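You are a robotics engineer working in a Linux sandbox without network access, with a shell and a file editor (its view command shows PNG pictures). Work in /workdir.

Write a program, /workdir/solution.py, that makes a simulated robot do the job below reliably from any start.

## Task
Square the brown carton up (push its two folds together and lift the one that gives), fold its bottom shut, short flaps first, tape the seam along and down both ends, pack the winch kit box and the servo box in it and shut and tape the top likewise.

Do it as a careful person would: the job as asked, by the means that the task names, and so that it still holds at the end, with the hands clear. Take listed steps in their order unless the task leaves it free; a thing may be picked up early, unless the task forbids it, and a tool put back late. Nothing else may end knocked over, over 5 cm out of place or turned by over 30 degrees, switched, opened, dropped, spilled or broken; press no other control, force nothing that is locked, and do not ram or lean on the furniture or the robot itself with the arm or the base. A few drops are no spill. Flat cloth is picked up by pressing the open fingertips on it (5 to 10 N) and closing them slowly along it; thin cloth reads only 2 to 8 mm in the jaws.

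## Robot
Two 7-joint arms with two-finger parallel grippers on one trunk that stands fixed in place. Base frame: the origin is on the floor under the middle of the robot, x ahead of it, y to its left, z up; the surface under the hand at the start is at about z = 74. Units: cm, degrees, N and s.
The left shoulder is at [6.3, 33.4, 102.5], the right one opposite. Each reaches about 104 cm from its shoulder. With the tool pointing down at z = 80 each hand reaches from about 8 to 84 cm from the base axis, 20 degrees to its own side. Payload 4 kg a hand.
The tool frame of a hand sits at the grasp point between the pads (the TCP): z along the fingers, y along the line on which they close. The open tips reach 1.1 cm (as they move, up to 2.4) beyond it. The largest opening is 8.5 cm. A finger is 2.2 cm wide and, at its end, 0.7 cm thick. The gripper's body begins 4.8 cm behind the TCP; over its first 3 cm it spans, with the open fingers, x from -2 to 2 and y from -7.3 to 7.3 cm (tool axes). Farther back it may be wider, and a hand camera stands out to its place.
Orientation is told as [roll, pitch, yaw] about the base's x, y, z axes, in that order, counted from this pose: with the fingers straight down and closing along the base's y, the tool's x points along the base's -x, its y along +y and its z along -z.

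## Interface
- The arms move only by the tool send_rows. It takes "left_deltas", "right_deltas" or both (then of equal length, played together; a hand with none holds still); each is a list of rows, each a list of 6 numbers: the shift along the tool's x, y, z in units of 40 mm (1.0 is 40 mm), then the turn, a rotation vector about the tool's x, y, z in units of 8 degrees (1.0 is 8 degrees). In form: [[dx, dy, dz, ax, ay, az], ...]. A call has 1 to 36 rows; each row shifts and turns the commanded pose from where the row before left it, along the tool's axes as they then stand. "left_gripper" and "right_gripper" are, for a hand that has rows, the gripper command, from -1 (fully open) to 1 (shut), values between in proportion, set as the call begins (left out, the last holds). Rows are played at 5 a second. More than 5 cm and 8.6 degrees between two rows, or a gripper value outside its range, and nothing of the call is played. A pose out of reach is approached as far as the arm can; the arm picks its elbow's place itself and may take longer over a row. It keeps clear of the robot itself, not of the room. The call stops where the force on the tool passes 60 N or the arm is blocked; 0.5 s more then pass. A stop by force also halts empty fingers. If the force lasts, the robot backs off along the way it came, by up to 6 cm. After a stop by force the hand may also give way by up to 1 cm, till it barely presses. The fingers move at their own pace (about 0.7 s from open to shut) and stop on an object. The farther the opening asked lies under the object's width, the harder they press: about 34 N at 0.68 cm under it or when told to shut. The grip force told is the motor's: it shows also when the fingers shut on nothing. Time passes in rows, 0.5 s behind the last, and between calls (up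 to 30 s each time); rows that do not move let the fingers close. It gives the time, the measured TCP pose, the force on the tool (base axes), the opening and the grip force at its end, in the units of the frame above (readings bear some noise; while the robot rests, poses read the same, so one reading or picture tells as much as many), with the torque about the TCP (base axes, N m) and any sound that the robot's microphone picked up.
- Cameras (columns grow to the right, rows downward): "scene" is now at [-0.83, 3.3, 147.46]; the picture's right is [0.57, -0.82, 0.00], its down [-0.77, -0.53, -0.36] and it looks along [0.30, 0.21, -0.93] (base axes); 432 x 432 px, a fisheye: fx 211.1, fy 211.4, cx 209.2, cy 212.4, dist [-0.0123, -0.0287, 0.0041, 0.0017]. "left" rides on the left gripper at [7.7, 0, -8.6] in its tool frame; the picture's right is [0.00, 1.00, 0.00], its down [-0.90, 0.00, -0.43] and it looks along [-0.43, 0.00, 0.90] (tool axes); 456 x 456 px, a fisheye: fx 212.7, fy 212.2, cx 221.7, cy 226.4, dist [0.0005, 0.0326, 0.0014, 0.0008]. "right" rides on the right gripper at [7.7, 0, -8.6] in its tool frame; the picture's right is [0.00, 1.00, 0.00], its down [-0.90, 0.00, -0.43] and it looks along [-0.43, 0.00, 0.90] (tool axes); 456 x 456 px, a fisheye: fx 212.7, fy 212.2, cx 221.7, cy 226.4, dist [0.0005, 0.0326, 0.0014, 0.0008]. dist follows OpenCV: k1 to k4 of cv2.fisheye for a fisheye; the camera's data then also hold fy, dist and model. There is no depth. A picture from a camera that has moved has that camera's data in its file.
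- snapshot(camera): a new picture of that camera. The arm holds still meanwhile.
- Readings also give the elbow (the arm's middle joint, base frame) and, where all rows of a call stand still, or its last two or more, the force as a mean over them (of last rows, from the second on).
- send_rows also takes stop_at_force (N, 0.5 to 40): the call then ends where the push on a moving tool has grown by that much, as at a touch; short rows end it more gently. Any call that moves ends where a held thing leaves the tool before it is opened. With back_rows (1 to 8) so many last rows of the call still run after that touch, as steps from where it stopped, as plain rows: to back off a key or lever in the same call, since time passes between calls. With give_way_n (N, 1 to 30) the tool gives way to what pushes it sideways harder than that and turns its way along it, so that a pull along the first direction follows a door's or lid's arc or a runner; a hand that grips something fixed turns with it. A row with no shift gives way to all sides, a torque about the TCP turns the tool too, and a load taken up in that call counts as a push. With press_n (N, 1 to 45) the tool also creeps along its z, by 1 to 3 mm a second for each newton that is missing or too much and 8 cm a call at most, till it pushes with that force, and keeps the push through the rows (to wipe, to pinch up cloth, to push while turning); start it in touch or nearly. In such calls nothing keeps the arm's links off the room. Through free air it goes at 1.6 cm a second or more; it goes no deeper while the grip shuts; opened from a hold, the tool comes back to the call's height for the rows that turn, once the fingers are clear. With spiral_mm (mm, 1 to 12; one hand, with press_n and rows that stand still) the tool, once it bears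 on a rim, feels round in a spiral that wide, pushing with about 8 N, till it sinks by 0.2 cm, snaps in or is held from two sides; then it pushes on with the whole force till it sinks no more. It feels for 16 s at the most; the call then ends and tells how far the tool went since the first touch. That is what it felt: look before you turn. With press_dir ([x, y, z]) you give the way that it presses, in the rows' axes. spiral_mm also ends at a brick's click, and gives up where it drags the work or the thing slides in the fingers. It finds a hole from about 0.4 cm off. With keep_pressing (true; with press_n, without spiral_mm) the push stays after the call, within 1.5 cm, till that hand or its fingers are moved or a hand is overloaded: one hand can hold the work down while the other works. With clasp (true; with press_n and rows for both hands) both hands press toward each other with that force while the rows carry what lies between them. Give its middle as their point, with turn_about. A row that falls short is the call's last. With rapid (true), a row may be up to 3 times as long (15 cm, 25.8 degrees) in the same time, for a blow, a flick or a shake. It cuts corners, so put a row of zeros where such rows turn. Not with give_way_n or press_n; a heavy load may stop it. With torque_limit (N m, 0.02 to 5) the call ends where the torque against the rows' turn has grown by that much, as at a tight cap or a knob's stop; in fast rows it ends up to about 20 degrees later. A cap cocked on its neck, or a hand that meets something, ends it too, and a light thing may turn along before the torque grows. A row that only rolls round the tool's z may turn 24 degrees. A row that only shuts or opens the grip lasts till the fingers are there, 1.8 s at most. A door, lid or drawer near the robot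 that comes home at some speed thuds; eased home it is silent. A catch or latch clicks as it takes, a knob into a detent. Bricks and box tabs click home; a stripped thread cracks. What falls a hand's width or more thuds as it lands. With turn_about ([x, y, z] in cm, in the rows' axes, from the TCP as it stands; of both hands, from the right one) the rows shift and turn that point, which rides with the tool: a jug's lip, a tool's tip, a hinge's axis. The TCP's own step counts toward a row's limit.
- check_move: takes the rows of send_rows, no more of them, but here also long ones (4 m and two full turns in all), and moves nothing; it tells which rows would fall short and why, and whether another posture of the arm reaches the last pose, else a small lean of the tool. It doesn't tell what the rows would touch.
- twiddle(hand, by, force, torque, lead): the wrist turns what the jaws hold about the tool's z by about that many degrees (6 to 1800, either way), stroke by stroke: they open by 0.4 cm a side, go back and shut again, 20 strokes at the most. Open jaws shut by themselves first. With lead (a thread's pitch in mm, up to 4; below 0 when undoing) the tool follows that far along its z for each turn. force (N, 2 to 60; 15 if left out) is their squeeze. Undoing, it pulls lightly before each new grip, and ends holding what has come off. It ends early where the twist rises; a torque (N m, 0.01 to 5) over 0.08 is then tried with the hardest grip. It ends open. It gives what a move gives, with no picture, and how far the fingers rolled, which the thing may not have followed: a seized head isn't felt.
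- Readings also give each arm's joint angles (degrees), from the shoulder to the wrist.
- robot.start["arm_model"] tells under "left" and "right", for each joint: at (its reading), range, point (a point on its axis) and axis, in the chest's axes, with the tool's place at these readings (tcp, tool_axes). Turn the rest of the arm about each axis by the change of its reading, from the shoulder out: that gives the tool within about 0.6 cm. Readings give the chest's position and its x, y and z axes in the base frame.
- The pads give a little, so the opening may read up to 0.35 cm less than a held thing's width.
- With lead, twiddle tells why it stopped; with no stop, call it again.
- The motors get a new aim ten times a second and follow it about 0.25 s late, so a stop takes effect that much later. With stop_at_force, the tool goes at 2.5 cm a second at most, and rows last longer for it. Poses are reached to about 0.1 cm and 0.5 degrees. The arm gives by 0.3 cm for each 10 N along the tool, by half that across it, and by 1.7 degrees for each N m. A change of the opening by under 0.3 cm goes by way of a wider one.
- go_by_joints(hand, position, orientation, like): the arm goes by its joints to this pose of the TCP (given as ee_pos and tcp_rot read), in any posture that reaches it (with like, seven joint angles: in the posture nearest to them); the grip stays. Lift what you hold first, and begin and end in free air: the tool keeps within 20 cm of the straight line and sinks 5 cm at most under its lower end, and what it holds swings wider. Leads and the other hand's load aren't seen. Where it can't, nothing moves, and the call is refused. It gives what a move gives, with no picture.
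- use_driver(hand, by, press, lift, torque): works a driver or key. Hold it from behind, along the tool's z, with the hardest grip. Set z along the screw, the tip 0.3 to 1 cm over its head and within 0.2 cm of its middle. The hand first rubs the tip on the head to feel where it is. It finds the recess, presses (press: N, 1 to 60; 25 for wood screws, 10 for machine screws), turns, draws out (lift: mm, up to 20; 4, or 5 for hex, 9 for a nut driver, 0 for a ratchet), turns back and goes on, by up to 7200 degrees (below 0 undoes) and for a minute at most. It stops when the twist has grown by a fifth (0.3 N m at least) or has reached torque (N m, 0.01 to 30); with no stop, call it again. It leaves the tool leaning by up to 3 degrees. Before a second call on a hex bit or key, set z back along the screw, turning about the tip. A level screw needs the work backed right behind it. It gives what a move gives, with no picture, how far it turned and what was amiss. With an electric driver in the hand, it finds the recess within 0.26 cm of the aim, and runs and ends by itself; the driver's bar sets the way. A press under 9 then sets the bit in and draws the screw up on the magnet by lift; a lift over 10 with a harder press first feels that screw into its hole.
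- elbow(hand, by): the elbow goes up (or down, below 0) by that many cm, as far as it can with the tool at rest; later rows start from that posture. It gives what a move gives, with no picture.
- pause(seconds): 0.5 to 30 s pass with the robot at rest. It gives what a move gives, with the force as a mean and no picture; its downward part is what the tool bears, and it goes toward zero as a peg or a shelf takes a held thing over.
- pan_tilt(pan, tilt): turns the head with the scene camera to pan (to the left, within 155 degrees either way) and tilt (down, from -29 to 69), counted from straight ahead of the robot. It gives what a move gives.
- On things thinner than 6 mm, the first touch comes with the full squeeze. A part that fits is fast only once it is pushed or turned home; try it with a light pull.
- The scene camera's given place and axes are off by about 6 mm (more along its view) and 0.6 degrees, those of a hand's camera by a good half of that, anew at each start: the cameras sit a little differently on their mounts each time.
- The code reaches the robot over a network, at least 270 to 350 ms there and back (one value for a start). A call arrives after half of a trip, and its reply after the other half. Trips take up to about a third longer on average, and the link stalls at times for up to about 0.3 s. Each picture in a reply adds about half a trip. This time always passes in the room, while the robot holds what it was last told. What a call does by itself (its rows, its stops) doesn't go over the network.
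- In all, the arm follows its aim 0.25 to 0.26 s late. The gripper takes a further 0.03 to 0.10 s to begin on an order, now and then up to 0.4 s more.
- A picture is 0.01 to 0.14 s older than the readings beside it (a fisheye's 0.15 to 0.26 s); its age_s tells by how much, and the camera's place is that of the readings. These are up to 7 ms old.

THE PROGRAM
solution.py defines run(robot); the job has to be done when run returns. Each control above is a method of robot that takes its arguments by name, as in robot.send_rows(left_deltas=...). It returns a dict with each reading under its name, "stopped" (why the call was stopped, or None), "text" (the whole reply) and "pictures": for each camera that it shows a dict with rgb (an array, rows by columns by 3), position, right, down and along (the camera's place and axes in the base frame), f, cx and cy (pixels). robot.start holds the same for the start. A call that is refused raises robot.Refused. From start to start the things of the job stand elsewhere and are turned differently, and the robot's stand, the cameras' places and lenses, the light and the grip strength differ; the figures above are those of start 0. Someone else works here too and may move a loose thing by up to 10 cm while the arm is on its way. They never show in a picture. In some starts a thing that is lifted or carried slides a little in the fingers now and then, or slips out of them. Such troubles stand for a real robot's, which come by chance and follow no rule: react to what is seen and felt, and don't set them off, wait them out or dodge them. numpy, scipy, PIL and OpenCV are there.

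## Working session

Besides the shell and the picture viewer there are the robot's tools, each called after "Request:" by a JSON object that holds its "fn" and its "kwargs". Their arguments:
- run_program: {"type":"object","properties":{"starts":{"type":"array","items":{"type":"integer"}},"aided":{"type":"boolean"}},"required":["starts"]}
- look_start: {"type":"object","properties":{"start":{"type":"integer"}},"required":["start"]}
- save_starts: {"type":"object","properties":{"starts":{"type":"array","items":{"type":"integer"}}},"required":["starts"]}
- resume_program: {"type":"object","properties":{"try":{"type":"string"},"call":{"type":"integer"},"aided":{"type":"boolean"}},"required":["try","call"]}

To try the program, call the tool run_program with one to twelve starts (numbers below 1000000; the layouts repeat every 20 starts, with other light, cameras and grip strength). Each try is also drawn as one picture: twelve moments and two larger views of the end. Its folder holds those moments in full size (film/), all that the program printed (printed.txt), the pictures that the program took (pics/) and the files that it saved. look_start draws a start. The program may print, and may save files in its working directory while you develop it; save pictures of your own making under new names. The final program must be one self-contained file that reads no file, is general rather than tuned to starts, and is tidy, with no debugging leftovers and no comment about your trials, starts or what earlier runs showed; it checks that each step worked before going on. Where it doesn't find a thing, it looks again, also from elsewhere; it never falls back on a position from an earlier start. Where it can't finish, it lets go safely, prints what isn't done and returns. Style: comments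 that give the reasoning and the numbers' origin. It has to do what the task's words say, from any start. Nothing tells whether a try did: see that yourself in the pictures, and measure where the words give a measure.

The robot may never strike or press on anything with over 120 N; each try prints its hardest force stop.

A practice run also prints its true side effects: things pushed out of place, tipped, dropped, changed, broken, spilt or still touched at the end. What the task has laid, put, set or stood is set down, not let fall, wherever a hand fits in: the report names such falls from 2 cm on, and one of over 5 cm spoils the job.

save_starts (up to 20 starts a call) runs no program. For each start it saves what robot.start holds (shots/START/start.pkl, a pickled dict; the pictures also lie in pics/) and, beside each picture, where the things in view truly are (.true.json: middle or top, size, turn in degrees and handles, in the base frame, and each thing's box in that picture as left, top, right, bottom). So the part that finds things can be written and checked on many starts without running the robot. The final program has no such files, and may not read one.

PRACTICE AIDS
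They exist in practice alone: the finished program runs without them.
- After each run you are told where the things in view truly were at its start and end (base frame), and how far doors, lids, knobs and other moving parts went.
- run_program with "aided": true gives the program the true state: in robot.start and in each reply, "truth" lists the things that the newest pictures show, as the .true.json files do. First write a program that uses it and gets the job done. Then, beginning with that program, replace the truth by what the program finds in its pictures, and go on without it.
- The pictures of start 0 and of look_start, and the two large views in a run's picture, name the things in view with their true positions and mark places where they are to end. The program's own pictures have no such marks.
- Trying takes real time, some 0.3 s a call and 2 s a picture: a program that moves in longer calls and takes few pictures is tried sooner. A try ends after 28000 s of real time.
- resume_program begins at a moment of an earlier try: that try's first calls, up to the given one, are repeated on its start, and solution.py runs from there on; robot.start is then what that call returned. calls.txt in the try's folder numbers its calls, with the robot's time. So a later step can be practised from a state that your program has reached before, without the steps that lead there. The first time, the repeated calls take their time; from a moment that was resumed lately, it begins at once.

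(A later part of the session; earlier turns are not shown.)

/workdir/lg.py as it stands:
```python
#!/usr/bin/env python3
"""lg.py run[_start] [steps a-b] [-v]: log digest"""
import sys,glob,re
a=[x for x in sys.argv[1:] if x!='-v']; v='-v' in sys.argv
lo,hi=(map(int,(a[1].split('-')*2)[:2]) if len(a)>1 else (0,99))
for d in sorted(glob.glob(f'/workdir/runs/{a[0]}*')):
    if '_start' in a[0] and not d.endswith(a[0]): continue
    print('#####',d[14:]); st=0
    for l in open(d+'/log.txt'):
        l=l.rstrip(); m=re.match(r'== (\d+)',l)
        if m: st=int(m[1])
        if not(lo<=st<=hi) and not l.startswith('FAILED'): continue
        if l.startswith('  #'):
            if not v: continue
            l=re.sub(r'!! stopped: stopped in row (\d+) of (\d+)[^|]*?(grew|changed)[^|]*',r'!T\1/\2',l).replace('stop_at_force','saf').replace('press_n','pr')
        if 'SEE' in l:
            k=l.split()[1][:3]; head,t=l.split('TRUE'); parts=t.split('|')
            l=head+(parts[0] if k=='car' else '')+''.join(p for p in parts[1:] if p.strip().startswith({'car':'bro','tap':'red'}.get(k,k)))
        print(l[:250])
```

```bash
cd /workdir && sed -n 1,290p src/p6_job.py
```

```text
# ------------------------------------------------------------------- the job

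class Job:
    def __init__(self, robot):
        self.hands = Hands(robot)
        self.eyes = Eyes(self.hands)
        self.bench = None             # where the carton is worked on
        self.edge = None              # x of the table's front edge
        self.form = flat_carton()     # how the carton looks now
        self.carton = None
        self.on_flaps = True          # it stands on its open flaps, bottom up
        self.gun = self.gun_home = None
        self.boxes = {}
        self.way_back = []            # from the hand's place to where it took its load

    # ---- looking

    def watch(self, *hands):
        """Hands up at both sides, where their cameras see the carton past the fingers."""
        self.hands.reach({hand: [Pose(self.bench.point(up=34) + 24 * SIDE[hand] * Y,
                                      leaning(-SIDE[hand] * Y, 40))] for hand in hands or BOTH})

    def withdraw(self, by, height=31):
        """Each hand moves off by its shift and rises over the flaps."""
        goals = {}
        for hand, shift in by.items():
            off = shifted(self.hands.aim[hand], shift)
            goals[hand] = [off, Pose(at_height(off.p, max(off.p[2], TABLE + height)), off.R)]
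        self.hands.move(goals, step=3)

    def find(self, shape, guess, least, sight=None):
        """Looks for a thing near its last place, then on the whole table."""
        sight = sight or self.eyes.look()
        place, quality = sight.fit(shape, guess) if guess else (None, 0)
        if quality < least:
            place, quality = sight.search(shape)
        if quality < least:
            raise Trouble(f"the {shape.name} is not seen as it should be")
        return place.turned_near(guess.yaw) if guess and shape.period == 180 else place

    def find_carton(self, form=None, guess=None, sight=None):
        self.carton = self.find(form or self.form, guess or self.carton, 0.6, sight)
        self.form = form or self.form
        return self.carton

    def still_there(self):
        """A last look before touching the carton: somebody may have moved it meanwhile."""
        before = self.carton
        if self.find_carton().distance(before) > 1.5 or abs(self.carton.yaw - before.yaw) > 6:
            raise Trouble("the carton has been moved")

    def survey(self):
        hands = self.hands
        hands.call("pan_tilt", pan=-10, tilt=55)
        hands.reach({LEFT: [Pose(vec(40, 26, TABLE + 32), leaning(-Y, 12))],
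                     RIGHT: [Pose(vec(40, -48, TABLE + 32), leaning(Y, 12))]})
        sight = self.eyes.look()
        self.eyes.align_scene(sight, self.form, self.find_carton(sight=sight))
        self.carton = self.find_carton(sight=sight).turned_near(90)
        self.gun = self.gun_home = self.find(GUN, None, 0.45, sight)
        self.boxes = {box.shape.name: self.find(box.shape, None, 0.15, sight)
                      for box in (WINCH, SERVO)}
        self.edge = sight.table_edge()
        # Near the edge, for the gun needs room behind the carton; nearer than 37 the arm
        # folds up too far. The carton needs 24 cm from its middle to the gun's to turn round.
        self.bench = Place(float(np.clip(self.edge + 14, 37, 46)), max(-14.0, self.gun.y + 24), 90.0)

    # ---- the boxes

    def box_grasp(self, box, place, ahead=0.0):
        """Across the box, 2.2 cm down its sides; its middle lies ahead toward the camera."""
        return putting(place.point(up=box.height - 2.2), frame(-Z, place.along),
                       vec(ahead, 0, tip_length(box.width)))

    def pick(self, box, ahead, onward):
        """Takes a box with the left hand; onward gives the later poses for a grasp's place."""
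        hands, name = self.hands, box.shape.name

        def plan(place):
            grasp = self.box_grasp(box, place, ahead)
            # From aside, on a side within easy reach, the camera sees the box without glare.
            aside = min((8 * place.along, 12 * place.across, -12 * place.across),
                        key=lambda by: np.linalg.norm(grasp.p + by - self.bench.point(along=40)))
            return [shifted(grasp, 14 * Z + aside), grasp] + onward(place)

        for _ in range(4):
            seen = self.boxes[name]
            place = max((seen.turned_near(0), seen.turned_near(180)),
                        key=lambda way: hands.lasting(LEFT, plan(way))[0] + 12 * cos(way.yaw))
            hands.reach({LEFT: plan(place)}, {LEFT: box.width + 2.4})
            self.boxes[name] = self.find(box.shape, seen, 0.15, self.eyes.look("scene", LEFT))
            if self.boxes[name].distance(seen) < 2.5:
                break
        place = self.boxes[name].turned_near(place.yaw)
        grasp = self.box_grasp(box, place, ahead)
        hands.move({LEFT: [shifted(grasp, 10 * Z), shifted(grasp, 4 * Z)]})
        if hands.move({LEFT: grasp}, step=0.5, stop_at_force=5):
            raise Trouble(f"a finger met the {name}")
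        self.grip(LEFT, box.width, name)
        self.way_back = [grasp]
        return place

    def grip(self, hand, width, name):
        self.hands.jaws({hand: SHUT})
        if abs(self.hands.gap(hand) - width) > 0.7:
            raise Trouble(f"the {name} is not in the fingers")
        self.hands.loaded.add(hand)

    def set_down(self, hand, pose, gap):
        """Lowers the load till it bears, and lets go; it must not bear far above the pose."""
        hands = self.hands
        hands.move({hand: shifted(pose, 1.5 * Z)}, step=0.5, stop_at_force=4)
        hands.move({hand: shifted(pose, -0.8 * Z)}, step=0.15, stop_at_force=3)
        if hands.pose(hand).p[2] > pose.p[2] + 1.2:
            raise Trouble("something is in the way of setting down")
        hands.loaded.discard(hand)
        hands.jaws({hand: gap})

    def free_spot(self, box, zone):
        """The nearest place on bare table where the box and the fingers round it have room."""
        here = self.boxes[box.shape.name]
        grid = level_grid((self.edge, self.bench.x + 19), (self.bench.y, 42), TABLE, 1.0)
        free = np.any([np.isin(view.classes(grid), (PLAIN, BRIGHT, SHADE))
                       for view in self.eyes.look("scene", LEFT).views], axis=0).astype(np.uint8)
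        other = next(place for place in self.boxes.values() if place is not here)
        for shape, value in ((outline(here, box.length / 2 + 2, box.width / 2 + 2), 1),
                             (outline(other, WINCH.length / 2, WINCH.width / 2), 0), (zone, 0)):
            cv2.fillConvexPoly(free, np.rint(shape - grid[0, 0, :2]).astype(np.int32)[:, ::-1], value)
        room = cv2.distanceTransform(np.pad(free, 1), cv2.DIST_L2, 5)[1:-1, 1:-1]
        lack = np.maximum(box.length / 2 + 3 - room, 0)
        cost = 30 * lack + np.linalg.norm(grid - here.point(), axis=2)
        x, y, _ = grid[np.unravel_index(cost.argmin(), cost.shape)]
        return Place(x, y, here.yaw)

    def make_room(self):
        """Sets the boxes aside where they lie in the way of the flat carton or the left finger."""
        goal = self.flat_goal()
        shapes = [outline(place, FOLD + 1, TUBE + 1) for place in glide(self.carton, goal, 5)[1:]]
        zone = cv2.convexHull(np.vstack(shapes + [outline(goal, FOLD + 5, 4)]))[:, 0]
        for box in (WINCH, SERVO):
            name = box.shape.name
            if not cv2.intersectConvexConvex(
                    zone, outline(self.boxes[name], box.length / 2, box.width / 2))[0]:
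                continue
            spot = self.free_spot(box, zone)
            place = self.pick(box, 0, lambda way: [self.box_grasp(box, spot._replace(yaw=way.yaw))])
            start, end = (self.box_grasp(box, at._replace(yaw=place.yaw)) for at in (place, spot))
            self.hands.move({LEFT: [shifted(start, 6 * Z), shifted(end, 6 * Z)]}, step=2)
            self.set_down(LEFT, end, box.width + 2)
            self.boxes[name] = spot
            self.withdraw({LEFT: 5 * Z}, 17)
        self.watch()
        self.find_carton()

    # ---- squaring up

    def flat_goal(self):
        """Flat, it needs more room from the gun: a finger has to get behind its fold."""
        return self.bench._replace(y=max(self.bench.y + 1.5, self.gun.y + FOLD + 12))

    def lay_straight(self):
        """Slides the flat carton to the bench under two fingertips."""
        hands, goal = self.hands, self.flat_goal()

        def tips(hand, place, up):
            out = outward(place, hand, "short")
            return putting(place.point(up=up) + 12 * out, leaning(-out, 0), TIP)

        for _ in range(4):
            if self.carton.distance(goal) < 2 and abs(self.carton.yaw - goal.yaw) < 4:
                return
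            hands.reach({hand: [tips(hand, self.carton, 18), tips(hand, self.carton, 1),
                                tips(hand, goal, 1)] for hand in BOTH}, dict.fromkeys(BOTH, SHUT))
            self.still_there()
            start = self.carton
            hands.move({hand: tips(hand, start, 3) for hand in BOTH})
            hands.move({hand: tips(hand, start, 0.5) for hand in BOTH}, step=0.3, stop_at_force=3)
            hands.play({hand: [hands.aim[hand]] * 4 for hand in BOTH}, press_n=11)
            hands.follow({hand: [tips(hand, place, 1) for place in glide(start, goal, 30)]
                          for hand in BOTH}, press_n=11)
            self.withdraw(dict.fromkeys(BOTH, 2 * Z), 18)
            self.find_carton(guess=goal)
        raise Trouble("the flat carton did not follow")

    def square_up(self, lifter=RIGHT):
        """One fingertip backs a fold; the other hand pushes the opposite fold in and lifts it.

        Card springs back: only when bent on to about 135 degrees does the tube rest square.
        """
        hands, flat = self.hands, self.carton
        backer = LEFT if lifter == RIGHT else RIGHT
        way = outward(flat, backer, "short")
        tube = Opening(flat.point() + way * FOLD, way)
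        back = tube.backing(0)
        push = putting(tube.fold - way * (2 * FOLD + 2) + 0.87 * Z, leaning(way, 7), TIP_EDGE)
        astride = shifted(tube.lifting(7), -2 * way)
        clear = [shifted(tube.backing(112), 4 * way + 1.5 * Z),
                 putting(tube.fold + 6 * way + 14 * Z, leaning(-way, 25), TIP)]
        hands.reach({lifter: [shifted(push, 17 * Z), push, astride, tube.lifting(70),
                              tube.lifting(135)],
                     backer: [shifted(back, 17 * Z), back, tube.backing(70)] + clear},
                    dict.fromkeys(BOTH, SHUT))
        self.still_there()
        down = {backer: shifted(back, 1.2 * way), lifter: push}
        hands.move({hand: shifted(pose, 2.5 * Z) for hand, pose in down.items()})
        if hands.move(down, step=0.4, stop_at_force=6) and hands.pose(backer).p[2] > back.p[2] + 0.3:
            raise Trouble("a finger came down on the carton")
        hands.move({backer: back, lifter: push}, step=0.5)

        def lift(*stages):
            if not hands.shift({lifter: 5 * way}, step=0.3, stop_at_force=4):
                raise Trouble("the carton's fold was not felt")
            for rise, force in stages:
                here = hands.aim[lifter]
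                hands.press(lifter, between(here, shifted(here, rise * Z), 0.25), way, force)
                self.eyes.look("scene")  #DEV

        # The creases break at about 25 N, and only under an upright finger; once they are open,
        # a light push keeps the fold on it. Let go, the fold stays some 3 cm up.
        lift((2.5, 28), (3.5, 8))
        hands.shift({lifter: -2.5 * Z - 2.5 * way}, step=0.7)
        hands.move({lifter: [shifted(hands.aim[lifter], 4 * Z), shifted(astride, 6 * Z)]},
                   {lifter: Opening.GAP})
        self.eyes.look("scene")  #DEV
        hands.move({lifter: astride}, step=1)
        lift((4.3, 9))
        angles = np.arange(24, 113, 2.5)
        if hands.move({backer: list(map(tube.backing, angles)),
                       lifter: list(map(tube.lifting, angles))}, stop_at_force=25):
            raise Trouble("the carton did not open")
        self.eyes.look("scene")  #DEV
        hands.play({lifter: [tube.lifting(a) for a in range(113, 121)],
                    backer: between(hands.aim[backer], clear[0], 0.8)})
        hands.move({backer: clear[1]})
        self.eyes.look("scene")  #DEV
        hands.play({lifter: [tube.lifting(a) for a in np.arange(121, 141, 1.2)]}, stop_at_force=12)
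        self.eyes.look("scene")  #DEV
        hands.move({lifter: [tube.lifting(a) for a in range(130, 84, -2)]})
        self.eyes.look("scene")  #DEV
        self.withdraw({lifter: 3 * Z - 2 * way, backer: 2 * way}, 26)
        self.watch()
        self.find_carton(lying_carton(), Place(*(tube.fold - 19 * way)[:2], flat.yaw))

    # ---- turning

    def carry(self, walls, heights, goal, roll, grips):
        """Clasps the carton between two walls, rolls it in the air and sets it down at goal.

        The hands begin and end at the two heights; grips gives each hand's first roll and sway.
        """
        hands, start = self.hands, self.carton
        half = (WIDTH if walls == "long" else LENGTH) / 2 + CARD / 2

        def pose(hand, place, up, rolled, clear=0.0):
            first, sway = grips[hand]
            return clasp_pose(place.point(up=up), outward(place, LEFT, walls), hand,
                              half + clear, first + rolled, sway)

        # No corner is more than 16 cm from the axis of a roll.
        high = 17.5 if roll else heights[0] + 1.5
        way = ([(place, up, 0) for place, up in zip(glide(start, goal, 10),
                                                    np.linspace(heights[0], high, 10))]
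               + [(goal, high, part) for part in np.linspace(0, roll, abs(roll) // 5 + 1)[1:]]
               + [(goal, up, roll) for up in np.r_[np.linspace(high, heights[1] + 1, 7),
                                                   heights[1] + vec(0.7, 0.4, 0.15, -0.1)]])
        off = [(goal, heights[1], roll, 3), (goal, 27, roll, 4)]
        hands.reach({hand: [pose(hand, *stage) for stage in
                            [(start, 27, 0, 3), way[0] + (3,)] + way[::4] + off]
                     for hand in (RIGHT, LEFT)}, dict.fromkeys(BOTH, CLASP_GAP))
        self.still_there()
        hands.move({hand: pose(hand, *way[0], 3) for hand in BOTH}, step=2.5)
        hands.move({hand: pose(hand, *way[0], -1.5) for hand in BOTH}, step=0.4, stop_at_force=2.5)
        hands.play({hand: [hands.aim[hand]] * 4 for hand in BOTH}, clasp=True, press_n=8)
        spans = [np.linalg.norm(at(LEFT).p - at(RIGHT).p)
                 for at in (hands.pose, lambda hand: pose(hand, *way[0]))]
        if abs(spans[0] - spans[1]) > 1.5:
            raise Trouble("the carton is not between the hands")
        hands.follow({hand: [pose(hand, *stage) for stage in way] for hand in BOTH},
                     clasp=True, press_n=8)
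        hands.shift({hand: 3 * outward(goal, hand, walls) for hand in BOTH}, step=0.7)
        hands.move({hand: pose(hand, *off[1]) for hand in BOTH}, step=3)
        self.watch()

    def stand_up(self):
        """A quarter turn stands the tube on one end's flaps, with the other end's flaps up."""
        self.carry("short", (WIDTH / 2, TUBE), self.bench, 90, {LEFT: (180, 15), RIGHT: (0, 0)})
        self.find_carton(standing_carton(True), self.bench)

    def turn_over(self):
```

```bash
cd /workdir && sed -n 290,560p src/p6_job.py
```

```text
    def turn_over(self):
        """Half a turn onto the taped bottom, square to the robot and not too near it. Held
        2.5 cm from the open rim, it starts and ends high enough for the hands."""
        goal = Place(max(self.bench.x, 41), self.bench.y, 0.0)
        self.carry("long", (FLAP + 2.5, rim_height(False) - 2.5), goal, -180,
                   {LEFT: (220, 28), RIGHT: (180, 10)})
        self.on_flaps = False
        self.find_carton(standing_carton(False), goal)

    def swivel(self, yaw, form):
        """Turns the standing carton on the spot by a long flap, so both hands face a flap."""
        # The flap in hand goes between the side that faces the robot and the right side.
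        hands, start, goal = self.hands, self.carton.turned_near(-40), self.bench._replace(yaw=yaw)

        def pinch(place):
            return Pose(place.point(0, -WIDTH / 2, rim_height(self.on_flaps) + 4.5),
                        frame(-Z, place.along))

        path = [pinch(place) for place in glide(start, goal, 30)]
        hands.reach({RIGHT: [shifted(path[0], 12 * Z)] + path[::4]}, {RIGHT: 5.5})
        self.still_there()
        hands.move({RIGHT: shifted(path[0], 6 * Z)})
        if hands.move({RIGHT: path[0]}, step=0.5, stop_at_force=4):
            raise Trouble("a finger met the flap's edge")
        hands.jaws({RIGHT: SHUT})
        hands.play({RIGHT: path})
        hands.jaws({RIGHT: 4})
        self.withdraw({RIGHT: 7 * Z})
        self.watch()
        if abs(self.find_carton(form, goal).yaw - yaw) > 8 or self.carton.distance(goal) > 3:
            raise Trouble("the carton did not follow")

    # ---- flaps

    def fold(self, walls, radius, leans, angle):
        """Folds two opposite flaps at once, so that their pushes on the light carton cancel."""
        hands, carton = self.hands, self.carton
        half = (WIDTH if walls == "long" else LENGTH) / 2
        rim = rim_height(self.on_flaps) + (0.1 if walls == "long" else -0.25)

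        def poses(hand, angles, clear=0.0):
            out = outward(carton, hand, walls)
            return [flap_pose(carton.point(up=rim) + out * half, -out, a, radius,
                              np.interp(a, [100, 165], leans), clear) for a in angles]

        ready = {hand: poses(hand, [0], 3)[0] for hand in BOTH}
        hands.reach({hand: [shifted(ready[hand], 9 * Z), ready[hand]] + poses(hand, [90, angle])
                     for hand in (RIGHT, LEFT)}, dict.fromkeys(BOTH, SHUT))
        self.still_there()
        hands.move(ready, step=2)
        angles = np.linspace(0, angle, int(angle / 4.6))
        jammed = hands.move({hand: poses(hand, angles) for hand in BOTH}, stop_at_force=14)
        reached = min(angles[np.argmin([np.linalg.norm(pose.p - hands.pose(hand).p)
                                        for pose in poses(hand, angles)])] for hand in BOTH)
        # Back the way they came, as far as the flaps spring up.
        back = np.linspace(reached, max(reached - 70, 0), 10)
        hands.move({hand: poses(hand, back) for hand in BOTH})
        self.withdraw({hand: 3 * Z + 3 * outward(carton, hand, walls) for hand in BOTH})
        self.watch()
        if jammed and reached < angle - 12:
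            raise Trouble(f"the {walls} flaps jammed")

    def fold_short(self):
        """They spring back by 64 degrees; from 160 they rest flat, under the long flaps' way."""
        self.fold("short", 5.5, (20, 3), 171)
        self.find_carton(standing_carton(self.on_flaps, 95))

    def fold_long(self):
        """They stop on the short flaps and spring back to 50 degrees."""
        self.fold("long", 5.0, (30, 30), 96)
        self.find_carton(standing_carton(self.on_flaps, 95, 50))

    def spread_flaps(self):
        """Bends the long flaps outward: hand and camera are a little wider than the carton."""
        hands, carton = self.hands, self.carton

        def tip(hand, out, up):
            way = outward(carton, hand, "long")
            return putting(carton.point(up=rim_height(False) + up) + out * way, leaning(-way, 25), TIP)

        hands.reach({hand: [tip(hand, 8, 17), tip(hand, 4, 5), tip(hand, 8, 5)]
                     for hand in (RIGHT, LEFT)}, dict.fromkeys(BOTH, SHUT))
        self.still_there()
        hands.move({hand: tip(hand, 4, 9) for hand in BOTH})
        # Pushed out by 21 degrees, they rest at 11 and give 1.5 cm a side.
        hands.move({hand: [tip(hand, 4, 5), tip(hand, 8, 5), tip(hand, 5, 5), tip(hand, 5, 9)]
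                    for hand in BOTH}, step=0.6)
        self.withdraw(dict.fromkeys(BOTH, 2 * Z))
        self.watch()
        self.find_carton(standing_carton(False, 0, -11))

    # ---- packing

    def pack(self, box, on):
        """Sets a box crosswise in the middle, where the short flaps can swing down past it."""
        hands = self.hands
        # The hand spans 5.5 cm behind the fingers and 8.4 toward the camera: centre that span.
        ahead = 1.45

        def inside(way):
            place = self.carton._replace(yaw=self.carton.yaw + 90).turned_near(way)
            pose = shifted(self.box_grasp(box, place, ahead), (CARD + on) * Z)
            return [Pose(at_height(pose.p, TABLE + 26), pose.R), pose]

        def carry(place):
            """Up and beside the carton. The camera then turns to the side that it is nearer to."""
            grasp = self.box_grasp(box, place, ahead)
            return ([shifted(grasp, 7 * Z), Pose(self.bench.point(along=27, up=26), grasp.R)]
                    + inside(math.copysign(90, wrap(place.yaw))))

        place = self.pick(box, ahead, carry)
        hands.move({LEFT: carry(place)[:2]}, step=2)
        self.way_back = carry(place)[1::-1] + self.way_back
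        self.find_carton(sight=self.eyes.look("scene", RIGHT))
        over, down = carry(place)[2:]
        hands.move({LEFT: over}, step=2, turn=6)
        self.way_back.insert(0, over)
        self.set_down(LEFT, down, box.width + 1.2)
        hands.move({LEFT: over}, step=1.5)
        self.withdraw({LEFT: 0 * Z})
        self.watch()
        self.find_carton()

    # ---- taping

    def seam(self):
        return Seam(self.carton, rim_height(self.on_flaps) + 0.3)

    def take_gun(self):
        hands, seam = self.hands, self.seam()
        for _ in range(4):
            seen = self.gun
            carry = carry_poses(seen, seam)
            hands.reach({RIGHT: [shifted(carry[0], 16 * Z)] + carry
                         + [seam.pose(13, -6, 90), seam.pose(-7, 1, 70), seam.pose(-12.5, -6, 44)]},
                        {RIGHT: 6})
            self.gun = self.find(GUN, seen, 0.45, self.eyes.look("scene", RIGHT))
            if self.gun.distance(seen) < 2.5:
                break
        grasp, raised, drawn_in, laid_over, upright = carry_poses(self.gun, seam)
        hands.move({RIGHT: shifted(grasp, 5 * Z)})
        if hands.move({RIGHT: grasp}, step=0.5, stop_at_force=5):
            raise Trouble("a finger met the tape gun")
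        self.grip(RIGHT, HANDLE, "tape gun")
        self.way_back = [grasp]
        hands.move({RIGHT: shifted(grasp, 2 * Z)}, step=0.5)
        hands.move({RIGHT: [raised, drawn_in]}, step=3)
        self.way_back = [drawn_in, raised, grasp]
        self.find_carton(sight=self.eyes.look("scene", LEFT))
        # Turning about a point 10 cm up the hand keeps the wrist within its reach.
        path = (between(drawn_in, laid_over, 3, 6)
                + between(laid_over, upright, 2, 5, pivot=-10 * Z))
        hands.play({RIGHT: path})
        self.way_back = path[::-1] + self.way_back

    def put_gun_back(self):
        hands = self.hands
        *path, grasp = self.way_back
        hands.move({RIGHT: path + [shifted(grasp, 3 * Z)]}, step=3, turn=6)
        self.set_down(RIGHT, grasp, 6)
        self.withdraw({RIGHT: 5 * Z}, 22)

    def hold_pose(self, point, inward, lean, gap):
        """Open left fingertips on the flaps; the hand leans out of the gun's way."""
        pose = putting(point, leaning(inward, lean), vec(1.1, 0, tip_length(gap)))
        return Pose(pose.p, pose.R @ rot(Z, 180))

    def roll(self, seam, s, up, slope, push, force, step=0.7, turn=2.5):
        """Rolls to s or up, whichever is given, pressing the roller on along push."""
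        here = self.hands.aim[RIGHT]
        now = seam.roller(here)
        goal = seam.pose(now[0] if s is None else s, now[1] if up is None else up, slope)
        path = between(here, goal, step, turn, pivot=GRIP.T @ (ROLLER - GRASP))
        self.hands.press(RIGHT, path + path[-1:] * (4 - len(path)), push, force)

    def tape(self):
        """One strip: up the far wall, along the seam toward the robot and down the near wall.

        Tape sticks where the roller presses with over 4.5 N; over 11 N the gun pries the
        fingers open.
        """
        hands = self.hands
        self.take_gun()
        seam, radius = self.seam(), ROLLER_RADIUS
        along, across = seam.along, seam.across
        # First a finger on each flap, near the seam's end; then both on the left one, by its hinge.
        astride = self.hold_pose(seam.middle - 6.5 * along, unit(along - across), 20, 8)
        aside = self.hold_pose(seam.middle + 5.8 * across, -across, 35, 7)
        hands.move({RIGHT: seam.pose(15, 9, 90)}, step=3)
        hands.reach({LEFT: [shifted(astride, 12 * Z + 18 * across), shifted(astride, 12 * Z),
                            astride, aside]}, {LEFT: 8})
        hands.move({LEFT: [shifted(astride, 12 * Z), shifted(astride, 6 * Z)]})
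        hands.move({LEFT: astride}, step=0.4, stop_at_force=14)
        hands.press(LEFT, [hands.aim[LEFT]] * 4, -Z, 14, keep_pressing=True)

        hands.move({RIGHT: [seam.pose(15, 9, 90), seam.pose(14.5, -6, 90)]}, step=2)
        if not hands.move({RIGHT: seam.pose(10.5, -6, 90)}, step=0.3, stop_at_force=3):
            raise Trouble("the roller did not meet the carton's end")
        far = seam.roller(hands.pose(RIGHT))[0] - radius + 0.2
        near = far - LENGTH - CARD
        hands.heard.clear()
        self.roll(seam, None, -6, 90, -along, 6)
        self.roll(seam, None, 0, 90, -along, 6, step=0.4)
        hands.follow({RIGHT: [seam.pose(radius * cos(a), radius * sin(a), 90)
                              for a in np.linspace(0, 90, 10)]},
                     press_n=7, press_dir=(hands.aim[RIGHT].R.T @ unit(-along - Z)).tolist())
        self.roll(seam, far - 6.3, None, 90, -Z, 8)

        hands.jaws({LEFT: OPEN})
        hands.shift({LEFT: 5 * Z}, step=1.5)
        hands.move({LEFT: [shifted(hands.aim[LEFT], 12 * across + 3 * Z),
                           shifted(aside, 5 * Z + 5 * across), shifted(aside, Z)]}, {LEFT: 7}, step=3)
        hands.press(LEFT, [hands.aim[LEFT]] * 7, -Z, 12, keep_pressing=True)

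        # A steep gun puts the least twist on the fingers, but at the near wall it must slope
        # under 48 degrees, or its blade touches first.
        for s, slope, force in ((13.2, 80, 9), (4.2, 70, 9), (2.2, 58, 10), (0.4, 44, 10)):
            self.roll(seam, near + s, None, slope, -Z, force)
        # Round the edge, and in a hop past the lip that the long flaps' ends make there.
        top = seam.roller(hands.pose(RIGHT))[1] - radius
        hands.move({RIGHT: [seam.pose(near - radius * sin(a), top + radius * cos(a), 44)
                            for a in (0, 20, 40, 60, 75)]
                    + [seam.pose(near - 1.8, up, 44) for up in (top - 0.4, top - 1.2)]}, step=0.4)
        self.roll(seam, None, None, 44, along, 6)
        self.roll(seam, None, top - 5.6, 44, along, 6, step=0.4)
        for slope in range(50, 71, 4):
            if any("snap" in sound for sound in hands.heard):
                break
            self.roll(seam, None, None, slope, along, 5, turn=1.5)
        s, up = seam.roller(hands.pose(RIGHT))
        hands.move({RIGHT: [seam.pose(s - 2, up, 55), seam.pose(near - 4, 2, 60),
                            seam.pose(near - 4, 9, 60)]}, step=1, turn=3)
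        hands.shift({LEFT: 3 * Z}, step=1)
        self.withdraw({LEFT: 6 * across})
        self.watch(LEFT)
        self.put_gun_back()
        self.watch()
        self.find_carton(standing_carton(self.on_flaps, 90, 90))

    # ---- the whole

    def steps(self):
        def shut(end):
            return [(f"fold the {end}'s short flaps", self.fold_short),
                    ("turn the seam toward the robot",
                     lambda: self.swivel(SEAM_YAW, standing_carton(self.on_flaps, 95))),
                    (f"fold the {end}'s long flaps", self.fold_long),
                    (f"tape the {end}", self.tape)]

        return ([("find the things", self.survey), ("make room", self.make_room),
                 ("lay the flat carton straight", self.lay_straight),
                 ("square the carton up", self.square_up), ("stand the carton up", self.stand_up)]
                + shut("bottom")
                + [("turn the carton over", self.turn_over), ("spread the flaps", self.spread_flaps),
                   ("pack the winch kit box", lambda: self.pack(WINCH, 0.0)),
                   ("pack the servo box", lambda: self.pack(SERVO, WINCH.height)),
                   ("turn the short flaps toward the hands",
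                    lambda: self.swivel(-90, standing_carton(False, 0, -5)))]
                + shut("top"))
```

```bash
cd /workdir && cat tmp/x_dist.py; ls runs | tail -30; ls runs/057_start26 | head -50
```

```text
def run(robot):
    r = Spy(robot); r.verbose = False; job = Job(r); hands = job.hands
    def rel(hand, name, tag):
        hands.picture(hand); t = r.seen.get(name); P = hands.pose(hand)
        log('REL', f"{r.last['time_s']:.0f}s", name[:5], tag, t and (np.round(P.R.T @ (vec(*t['centre']) - P.p), 1), t['centre'], t['yaw'], t['tilt']), 'g', hands.gap(hand), r.last[hand + '_grip_force'])
    def tr(tag):
        job.eyes.look(); log('TRUE', tag, truth_line(r.truth))
    job.survey(); log('TRUE survey', truth_line(r.truth))
    job.carton = job.bench._replace(yaw=12.0); job.find_carton = lambda *a, **k: None
    for box in (WINCH, SERVO, None):
        hand, name = (LEFT, box.shape.name) if box else (RIGHT, 'red tape gun')
        try:
            if box:
                way = lambda place: [shifted(job.box_grasp(box, place, 1.45), 7 * Z), Pose(job.bench.point(along=27, up=26), job.box_grasp(box, place, 1.45).R)]
                place = job.pick(box, 1.45, way); g = job.way_back[0]; rel(hand, name, 'grip')
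                hands.move({LEFT: way(place)}, step=2); rel(hand, name, 'top')
                hands.move({LEFT: [shifted(way(place)[1], -20 * Y), way(place)[1], way(place)[0]]}, step=2); rel(hand, name, 'back')
                job.set_down(LEFT, g, box.width + 2); job.withdraw({LEFT: 5 * Z}, 17)
            else:
                job.watch(LEFT); job.take_gun(); rel(hand, name, 'top')
                hands.move({RIGHT: [job.seam().pose(10, 5, 90), job.seam().pose(-5, 5, 60), job.way_back[0]]}, step=1); rel(hand, name, 'later')
                job.put_gun_back()
        except Trouble as e:
            log('TROUBLE', name, e, r.last['time_s'], r.last[hand + '_ee_pos'], hands.gap(hand), r.last['text'][-300:].replace('\n', '|'))
            rel(hand, name, 'after'); tr('after')
            hands.loaded.discard(hand); hands.jaws({hand: OPEN}); job.withdraw({hand: 5 * Z}, 20)
    job.watch(); tr('end')
047_start3
047_start6
048_start11
049_start11
050_start0
050_start12
050_start15
050_start4
051_start12
051_start15
052_start12
053_start12
054_start12
055_start0
055_start12
055_start15
055_start4
056_start12
057_start21
057_start22
057_start23
057_start25
057_start26
057_start27
057_start28
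057_start29
057_start30
057_start31
057_start33
057_start34
calls.txt
film
film.png
log.txt
pics
printed.txt
solution.py
v005__scene.pkl
v006__left.pkl
v007__right.pkl
v009__scene.pkl
v010__left.pkl
v014__left.pkl
v016__left.pkl
v018__left.pkl
v025__scene.pkl
v026__left.pkl
v030__left.pkl
v032__left.pkl
v034__left.pkl
v037__left.pkl
v038__scene.pkl
v039__left.pkl
v040__right.pkl
v045__scene.pkl
v046__right.pkl
v052__scene.pkl
v053__left.pkl
v055__right.pkl
v058__right.pkl
v066__scene.pkl
v067__left.pkl
v068__right.pkl
```

```bash
cd /workdir && cat tmp/x_t1.py; ./lg.py 056 -v | cut -c1-200 | head -90
```

```text
def _tape(self):
    hands = self.hands; r = hands.robot
    self.take_gun()
    seam, radius = self.seam(), ROLLER_RADIUS
    along, across = seam.along, seam.across
    astride = self.hold_pose(seam.middle - 6.5 * along, unit(along - across), 20, 8)
    aside = self.hold_pose(seam.middle + 5.8 * across, -across, 35, 7)
    hands.move({RIGHT: seam.pose(15, 9, 90)}, step=3)
    hands.reach({LEFT: [shifted(astride, 12 * Z + 18 * across), shifted(astride, 12 * Z), astride, aside]}, {LEFT: 8})
    hands.move({LEFT: [shifted(astride, 12 * Z), shifted(astride, 6 * Z)]})
    hands.move({LEFT: astride}, step=0.4, stop_at_force=14)
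    hands.press(LEFT, [hands.aim[LEFT]] * 4, -Z, 14, keep_pressing=True)
    hands.move({RIGHT: [seam.pose(15, 9, 90), seam.pose(14.5, -6, 90)]}, step=2)
    r.verbose = False
    def T(tag):
        F = hands.force(RIGHT); P = hands.pose(RIGHT); s, up = seam.roller(P); u = P.R @ GRIP.T @ X
        log(f"T #{r.n} {tag:14s} Fs{F@along:5.1f} Fz{F[2]+4.4:5.1f} Fa{F@across:5.1f} s{s:6.2f} up{up:5.2f} sl{math.degrees(math.atan2(-u[2],u@along)):5.1f} g{hands.gap(RIGHT)} L{hands.force(LEFT)[2]}", ' '.join(h[6:] for h in hands.heard)); hands.heard.clear()
    def still(n): hands.play({RIGHT: [hands.aim[RIGHT]] * n})
    def pr(n, d, f, **k): hands.press(RIGHT, [hands.aim[RIGHT]] * n, d, f, **k)
    still(4); T('free'); still(4); T('free')
    hands.move({RIGHT: seam.pose(10.5, -6, 90)}, step=0.3, stop_at_force=3); T('touch')
    far = seam.roller(hands.pose(RIGHT))[0] - radius + 0.2; near = far - LENGTH - CARD
    for n in (4, 4, 4, 12, 12): pr(n, -along, 6); T(f'press6 x{n}')
    hands.call('pause', seconds=1); T('pause')
    pr(2, -along, 6); T('press6 x2'); still(4); T('still'); still(4); T('still')
    pr(4, -along, 6); T('press6 x4'); pr(12, -along, 6); T('press6 x12')
    for up in (-4.5, -3, -1.5, 0):
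        self.roll(seam, None, up, 90, -along, 6, step=0.4); T(f'roll {up}'); pr(3, -along, 6); T('  settle')
    hands.follow({RIGHT: [seam.pose(radius * cos(a), radius * sin(a), 90) for a in np.linspace(0, 90, 10)]}, press_n=7, press_dir=(hands.aim[RIGHT].R.T @ unit(-along - Z)).tolist()); T('arc')
    for n in (3, 8, 8): pr(n, -Z, 8); T(f'top8 x{n}')
    self.roll(seam, far - 6.3, None, 90, -Z, 8); T('roll'); pr(8, -Z, 8); T('  settle')
    hands.jaws({LEFT: OPEN}); hands.shift({LEFT: 5 * Z}, step=1.5)
    hands.move({LEFT: [shifted(hands.aim[LEFT], 12 * across + 3 * Z), shifted(aside, 5 * Z + 5 * across), shifted(aside, Z)]}, {LEFT: 7}, step=3)
    hands.press(LEFT, [hands.aim[LEFT]] * 7, -Z, 12, keep_pressing=True); T('left moved')
    for s, slope, force in ((13.2, 80, 9), (4.2, 70, 9), (2.2, 58, 10), (0.4, 44, 10)):
        self.roll(seam, near + s, None, slope, -Z, force); T(f'roll {slope} f{force}'); pr(4, -Z, force); T('  settle4');  pr(10, -Z, force); T('  settle10')
    top = seam.roller(hands.pose(RIGHT))[1] - radius
    hands.move({RIGHT: [seam.pose(near - radius * sin(a), top + radius * cos(a), 44) for a in (0, 20, 40, 60, 75)] + [seam.pose(near - 1.8, up, 44) for up in (top - 0.4, top - 1.2)]}, step=0.4); T('hop')
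    for n in (4, 4, 12, 12): pr(n, along, 6); T(f'near6 x{n}')
    for d in (2.7, 4.2, 5.6):
        self.roll(seam, None, top - d, 44, along, 6, step=0.4); T(f'roll {d}'); pr(3, along, 6); T('  settle')
    for slope in range(47, 60, 3):
        self.roll(seam, None, None, slope, along, 5, turn=1.5); T(f'cut {slope}')
Job.tape = _tape
##### 056_start12
== 8 tape the bottom call 117 t=289
  #118 294s go_b0  R[43.9,-51.9,93.6] F[0.3,-1.2,-0.1] g0.02 q[-42,37,-37,86,28,81,14]
  #119 296s send1  R[43.9,-51.8,93.6] F[0.6,-0.5,-0.1] g6.02 q[-42,37,-37,86,28,81,13]
  #120 look backB=43 backW=92 frontB=45 leftB=90 leftW=88 rightB=93 | bro [44.7, -22.2, 86.6] y11 t90
  SEE#121 tape gun 48.32,-48.54,14.5 q0.82 t0.2   red [48.0, -48.9, 76.9] y14 t0 
  #122 299s send3  R[44.4,-51.5,82.8] F[0.3,1.0,0.6] g6.02 q[-39,46,-34,93,34,68,7]
  #123 302s send11 saf=5 R[44.0,-51.2,77.5] F[0.0,-0.2,-0.1] g6.02 q[-38,50,-31,96,36,61,4]
  #124 303s send1  R[44.0,-51.3,77.5] F[0.2,0.0,0.7] g2.22 q[-38,50,-31,96,36,60,4]
  #125 305s send5  R[44.0,-51.4,79.5] F[-0.5,0.3,-4.7] g2.22 q[-38,49,-32,94,35,64,6]
  #126 308s send9  R[35.8,-48.7,102.1] F[-0.5,-0.1,-5.4] g2.22 q[-49,20,-40,94,20,86,19]
  #127 look backB=43 backW=92 frontB=45 leftB=90 leftW=88 rightB=93 | bro [44.7, -22.2, 86.6] y11 t90
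  SEE#128 carton 43.41,-14.70,11.2 q0.95 t0.2   backB=43 backW=92 frontB=45 leftB=90 leftW=88 rightB=93 rightW=88  bro [44.7, -22.2, 86.6] y11 t90 
  #129 316s send32  R[50.3,-13.9,125.0] F[0.8,1.3,-4.5] g2.22 q[-38,49,-48,88,-70,92,-60]
  #130 318s send5  R[61.3,-12.0,119.9] F[0.5,1.4,-4.8] g2.22 q[-25,63,-43,64,-67,93,-68]
  #131 328s go_b0  L[34.0,1.3,105.4] F[-0.1,0.3,-0.5] g0.02 q[-12,31,-97,104,49,71,-62]
  #132 329s send1  L[34.1,1.3,105.5] F[0.4,0.1,-0.1] g6.47 q[-11,31,-96,103,49,72,-62]
  #133 331s send7  L[37.4,-16.1,99.3] F[-0.4,0.2,-0.5] g8.09 q[26,46,-71,82,62,74,-68]
  #134 335s send15 saf=14 L[37.5,-16.5,94.1] F[-0.2,-0.1,9.8] g8.16 q[27,49,-68,87,66,68,-72]
  #135 337s send4 pr=14 keep_pressing=True L[37.4,-16.5,93.7] F[-0.5,-2.0,10.9] g8.19 q[27,49,-68,88,66,67,-72]
  #136 339s send9  R[61.1,-11.8,105.0] F[0.1,0.2,-3.1] g2.22 q[-24,75,-39,66,-61,93,-53]
T #137 free           Fs -0.7 Fz  1.3 Fa  0.4 s 14.54 up-5.83 sl 90.0 g2.22 L13.7
T #138 free           Fs  0.2 Fz  0.3 Fa -0.7 s 14.54 up-5.83 sl 90.0 g2.22 L12.8
T #139 touch          Fs  0.6 Fz  1.2 Fa  1.1 s 12.55 up-6.04 sl 89.5 g2.22 L14.4
T #140 press6 x4      Fs  4.1 Fz -0.4 Fa -0.4 s 12.50 up-5.94 sl 88.9 g2.22 L13.2
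T #141 press6 x4      Fs  4.2 Fz  0.8 Fa  0.3 s 12.48 up-5.95 sl 88.7 g2.22 L13.2
T #142 press6 x4      Fs  5.7 Fz  0.1 Fa  0.9 s 12.44 up-5.99 sl 88.5 g2.22 L12.9
T #143 press6 x12     Fs  5.5 Fz  0.6 Fa  0.4 s 12.29 up-5.97 sl 88.3 g2.22 L14.3
T #144 press6 x12     Fs  5.3 Fz  0.8 Fa -0.3 s 12.23 up-5.97 sl 88.2 g2.22 L13.1
T #145 pause          Fs  5.1 Fz  0.5 Fa  0.2 s 12.22 up-5.97 sl 88.3 g2.22 L13.8
T #146 press6 x2      Fs  5.1 Fz -0.1 Fa  0.0 s 12.22 up-5.98 sl 88.3 g2.22 L12.8
T #147 still          Fs  4.9 Fz  0.9 Fa -1.0 s 12.21 up-5.97 sl 88.3 g2.22 L13.3
T #148 still          Fs  5.5 Fz  0.9 Fa -0.8 s 12.20 up-5.97 sl 88.3 g2.22 L13.4
T #149 press6 x4      Fs  5.3 Fz  0.7 Fa -1.1 s 12.19 up-5.97 sl 88.3 g2.22 L13.0
T #150 press6 x12     Fs  4.8 Fz  0.6 Fa -0.5 s 12.18 up-5.98 sl 88.3 g2.22 L13.5
T #151 roll -4.5      Fs  6.3 Fz -0.2 Fa  0.2 s 12.02 up-4.49 sl 89.6 g2.22 L14.2  rip
T #152   settle       Fs  5.4 Fz -0.2 Fa -0.1 s 12.01 up-4.51 sl 89.7 g2.22 L14.1
T #153 roll -3        Fs  5.3 Fz -0.2 Fa  0.2 s 11.92 up-3.08 sl 90.1 g2.24 L13.9  rip
T #154   settle       Fs  4.7 Fz  0.6 Fa  0.5 s 11.92 up-3.00 sl 90.1 g2.24 L13.1
T #155 roll -1.5      Fs  5.9 Fz  0.4 Fa -0.2 s 11.85 up-1.46 sl 90.2 g2.24 L14.4  rip
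T #156   settle       Fs  6.0 Fz  0.5 Fa  0.6 s 11.84 up-1.43 sl 90.2 g2.24 L13.4
T #157 roll 0         Fs  3.4 Fz  6.3 Fa  0.1 s 11.52 up 0.24 sl 90.6 g2.24 L12.6  rip
T #158   settle       Fs  3.2 Fz  5.7 Fa  0.2 s 11.36 up 0.33 sl 90.6 g2.24 L13.1
T #159 arc            Fs  0.3 Fz  1.2 Fa -0.3 s  9.38 up 0.96 sl 91.8 g2.22 L13.0
T #160 top8 x3        Fs  1.3 Fz  9.9 Fa -0.9 s  9.41 up 0.92 sl 91.7 g2.22 L13.3
T #161 top8 x8        Fs  1.2 Fz  7.7 Fa  0.1 s  9.43 up 0.93 sl 91.9 g2.22 L12.1
T #162 top8 x8        Fs  0.7 Fz  8.0 Fa -0.2 s  9.43 up 0.92 sl 91.9 g2.22 L13.7
T #163 roll           Fs  0.1 Fz  8.4 Fa  0.6 s  5.24 up 0.93 sl 89.9 g2.22 L13.9  rip
T #164   settle       Fs  1.9 Fz  8.9 Fa  0.8 s  5.21 up 0.92 sl 90.0 g2.22 L13.1
T #169 left moved     Fs  0.1 Fz  0.7 Fa  0.6 s  5.15 up 0.92 sl 90.2 g2.22 L11.9
T #170 roll 80 f9     Fs  0.6 Fz 11.5 Fa -0.4 s  2.18 up 0.89 sl 79.5 g2.22 L11.7  rip, rip
T #171   settle4      Fs  0.6 Fz  9.8 Fa  0.3 s  2.17 up 0.89 sl 79.7 g2.22 L11.5
T #172   settle10     Fs  0.8 Fz  8.1 Fa -0.3 s  2.17 up 0.89 sl 79.7 g2.22 L12.4
T #173 roll 70 f9     Fs  1.9 Fz 10.9 Fa -0.4 s -6.64 up 0.87 sl 69.3 g2.22 L12.3  rip, rip, rip
T #174   settle4      Fs  1.3 Fz  9.1 Fa  0.8 s -6.63 up 0.88 sl 69.3 g2.22 L10.8
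T #175   settle10     Fs -0.7 Fz  8.2 Fa -0.2 s -6.67 up 0.88 sl 69.4 g2.22 L12.5
T #176 roll 58 f10    Fs  0.8 Fz  9.2 Fa -0.6 s -8.86 up 0.86 sl 57.6 g2.22 L11.3  rip
T #177   settle4      Fs -0.4 Fz  8.6 Fa -0.3 s -8.87 up 0.85 sl 57.7 g2.22 L11.5
T #178   settle10     Fs  0.5 Fz 11.0 Fa  0.3 s -8.90 up 0.84 sl 57.7 g2.22 L12.6
T #179 roll 44 f10    Fs  0.3 Fz  6.5 Fa  1.3 s-10.79 up 0.85 sl 44.4 g2.22 L13.3  rip
T #180   settle4      Fs -1.0 Fz  9.4 Fa -0.3 s-10.73 up 0.83 sl 44.0 g2.22 L11.5
T #181   settle10     Fs -1.7 Fz 10.6 Fa -0.5 s-10.74 up 0.81 sl 43.9 g2.22 L11.0
T #182 hop            Fs  0.2 Fz  0.4 Fa -0.2 s-13.17 up-1.89 sl 45.0 g2.22 L12.0
T #183 near6 x4       Fs -3.1 Fz  1.0 Fa -0.1 s-12.71 up-2.03 sl 45.8 g2.22 L12.4
T #184 near6 x4       Fs -4.2 Fz  1.1 Fa -0.5 s-12.57 up-2.07 sl 46.0 g2.22 L12.2
T #185 near6 x12      Fs -5.4 Fz  0.8 Fa -0.0 s-12.44 up-2.12 sl 46.6 g2.22 L10.8  rip, rip
T #186 near6 x12      Fs -4.7 Fz -0.4 Fa -0.7 s-12.33 up-2.15 sl 46.8 g2.22 L10.8
T #187 roll 2.7       Fs -8.2 Fz  1.9 Fa  0.7 s-12.18 up-3.05 sl 44.2 g2.22 L11.0
T #188   settle       Fs -5.8 Fz  0.7 Fa  0.9 s-12.17 up-3.08 sl 44.1 g2.22 L11.4
T #189 roll 4.2       Fs -7.3 Fz  3.0 Fa  0.1 s-12.14 up-4.55 sl 44.0 g2.22 L11.6  rip
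T #190   settle       Fs -5.3 Fz  0.8 Fa  0.4 s-12.10 up-4.61 sl 43.8 g2.22 L12.5
T #191 roll 5.6       Fs -6.7 Fz  1.6 Fa -0.6 s-12.10 up-5.89 sl 43.9 g2.22 L12.0
T #192   settle       Fs -5.6 Fz  0.1 Fa  0.3 s-12.08 up-5.91 sl 43.9 g2.22 L11.6
T #193 cut 47         Fs -2.6 Fz  0.5 Fa  1.3 s-12.09 up-5.85 sl 46.2 g2.22 L11.1
T #194 cut 50         Fs -2.2 Fz  0.7 Fa -0.2 s-12.15 up-5.75 sl 49.4 g2.22 L11.6  snap
T #195 cut 53         Fs -0.5 Fz -0.2 Fa -0.5 s-12.31 up-5.79 sl 53.3 g2.22 L11.7
T #196 cut 56         Fs -2.2 Fz  0.4 Fa -1.4 s-12.42 up-5.75 sl 56.1 g2.22 L12.2
T #197 cut 59         Fs -3.8 Fz  2.1 Fa -0.4 s-12.68 up-5.74 sl 58.9 g2.22 L12.0
== END t=467 backB=43 backW=92 frontB=45 leftB=90 leftW=88 rightB=93 rightW=88 | bro [44.7, -22.2, 86.6] y11 t90 | red [39.8, -45.9, 101.4] y14 t1 | win [37.9, 28.0, 76.2] y30 t0 | ser [63.9, 11.1, 75
```

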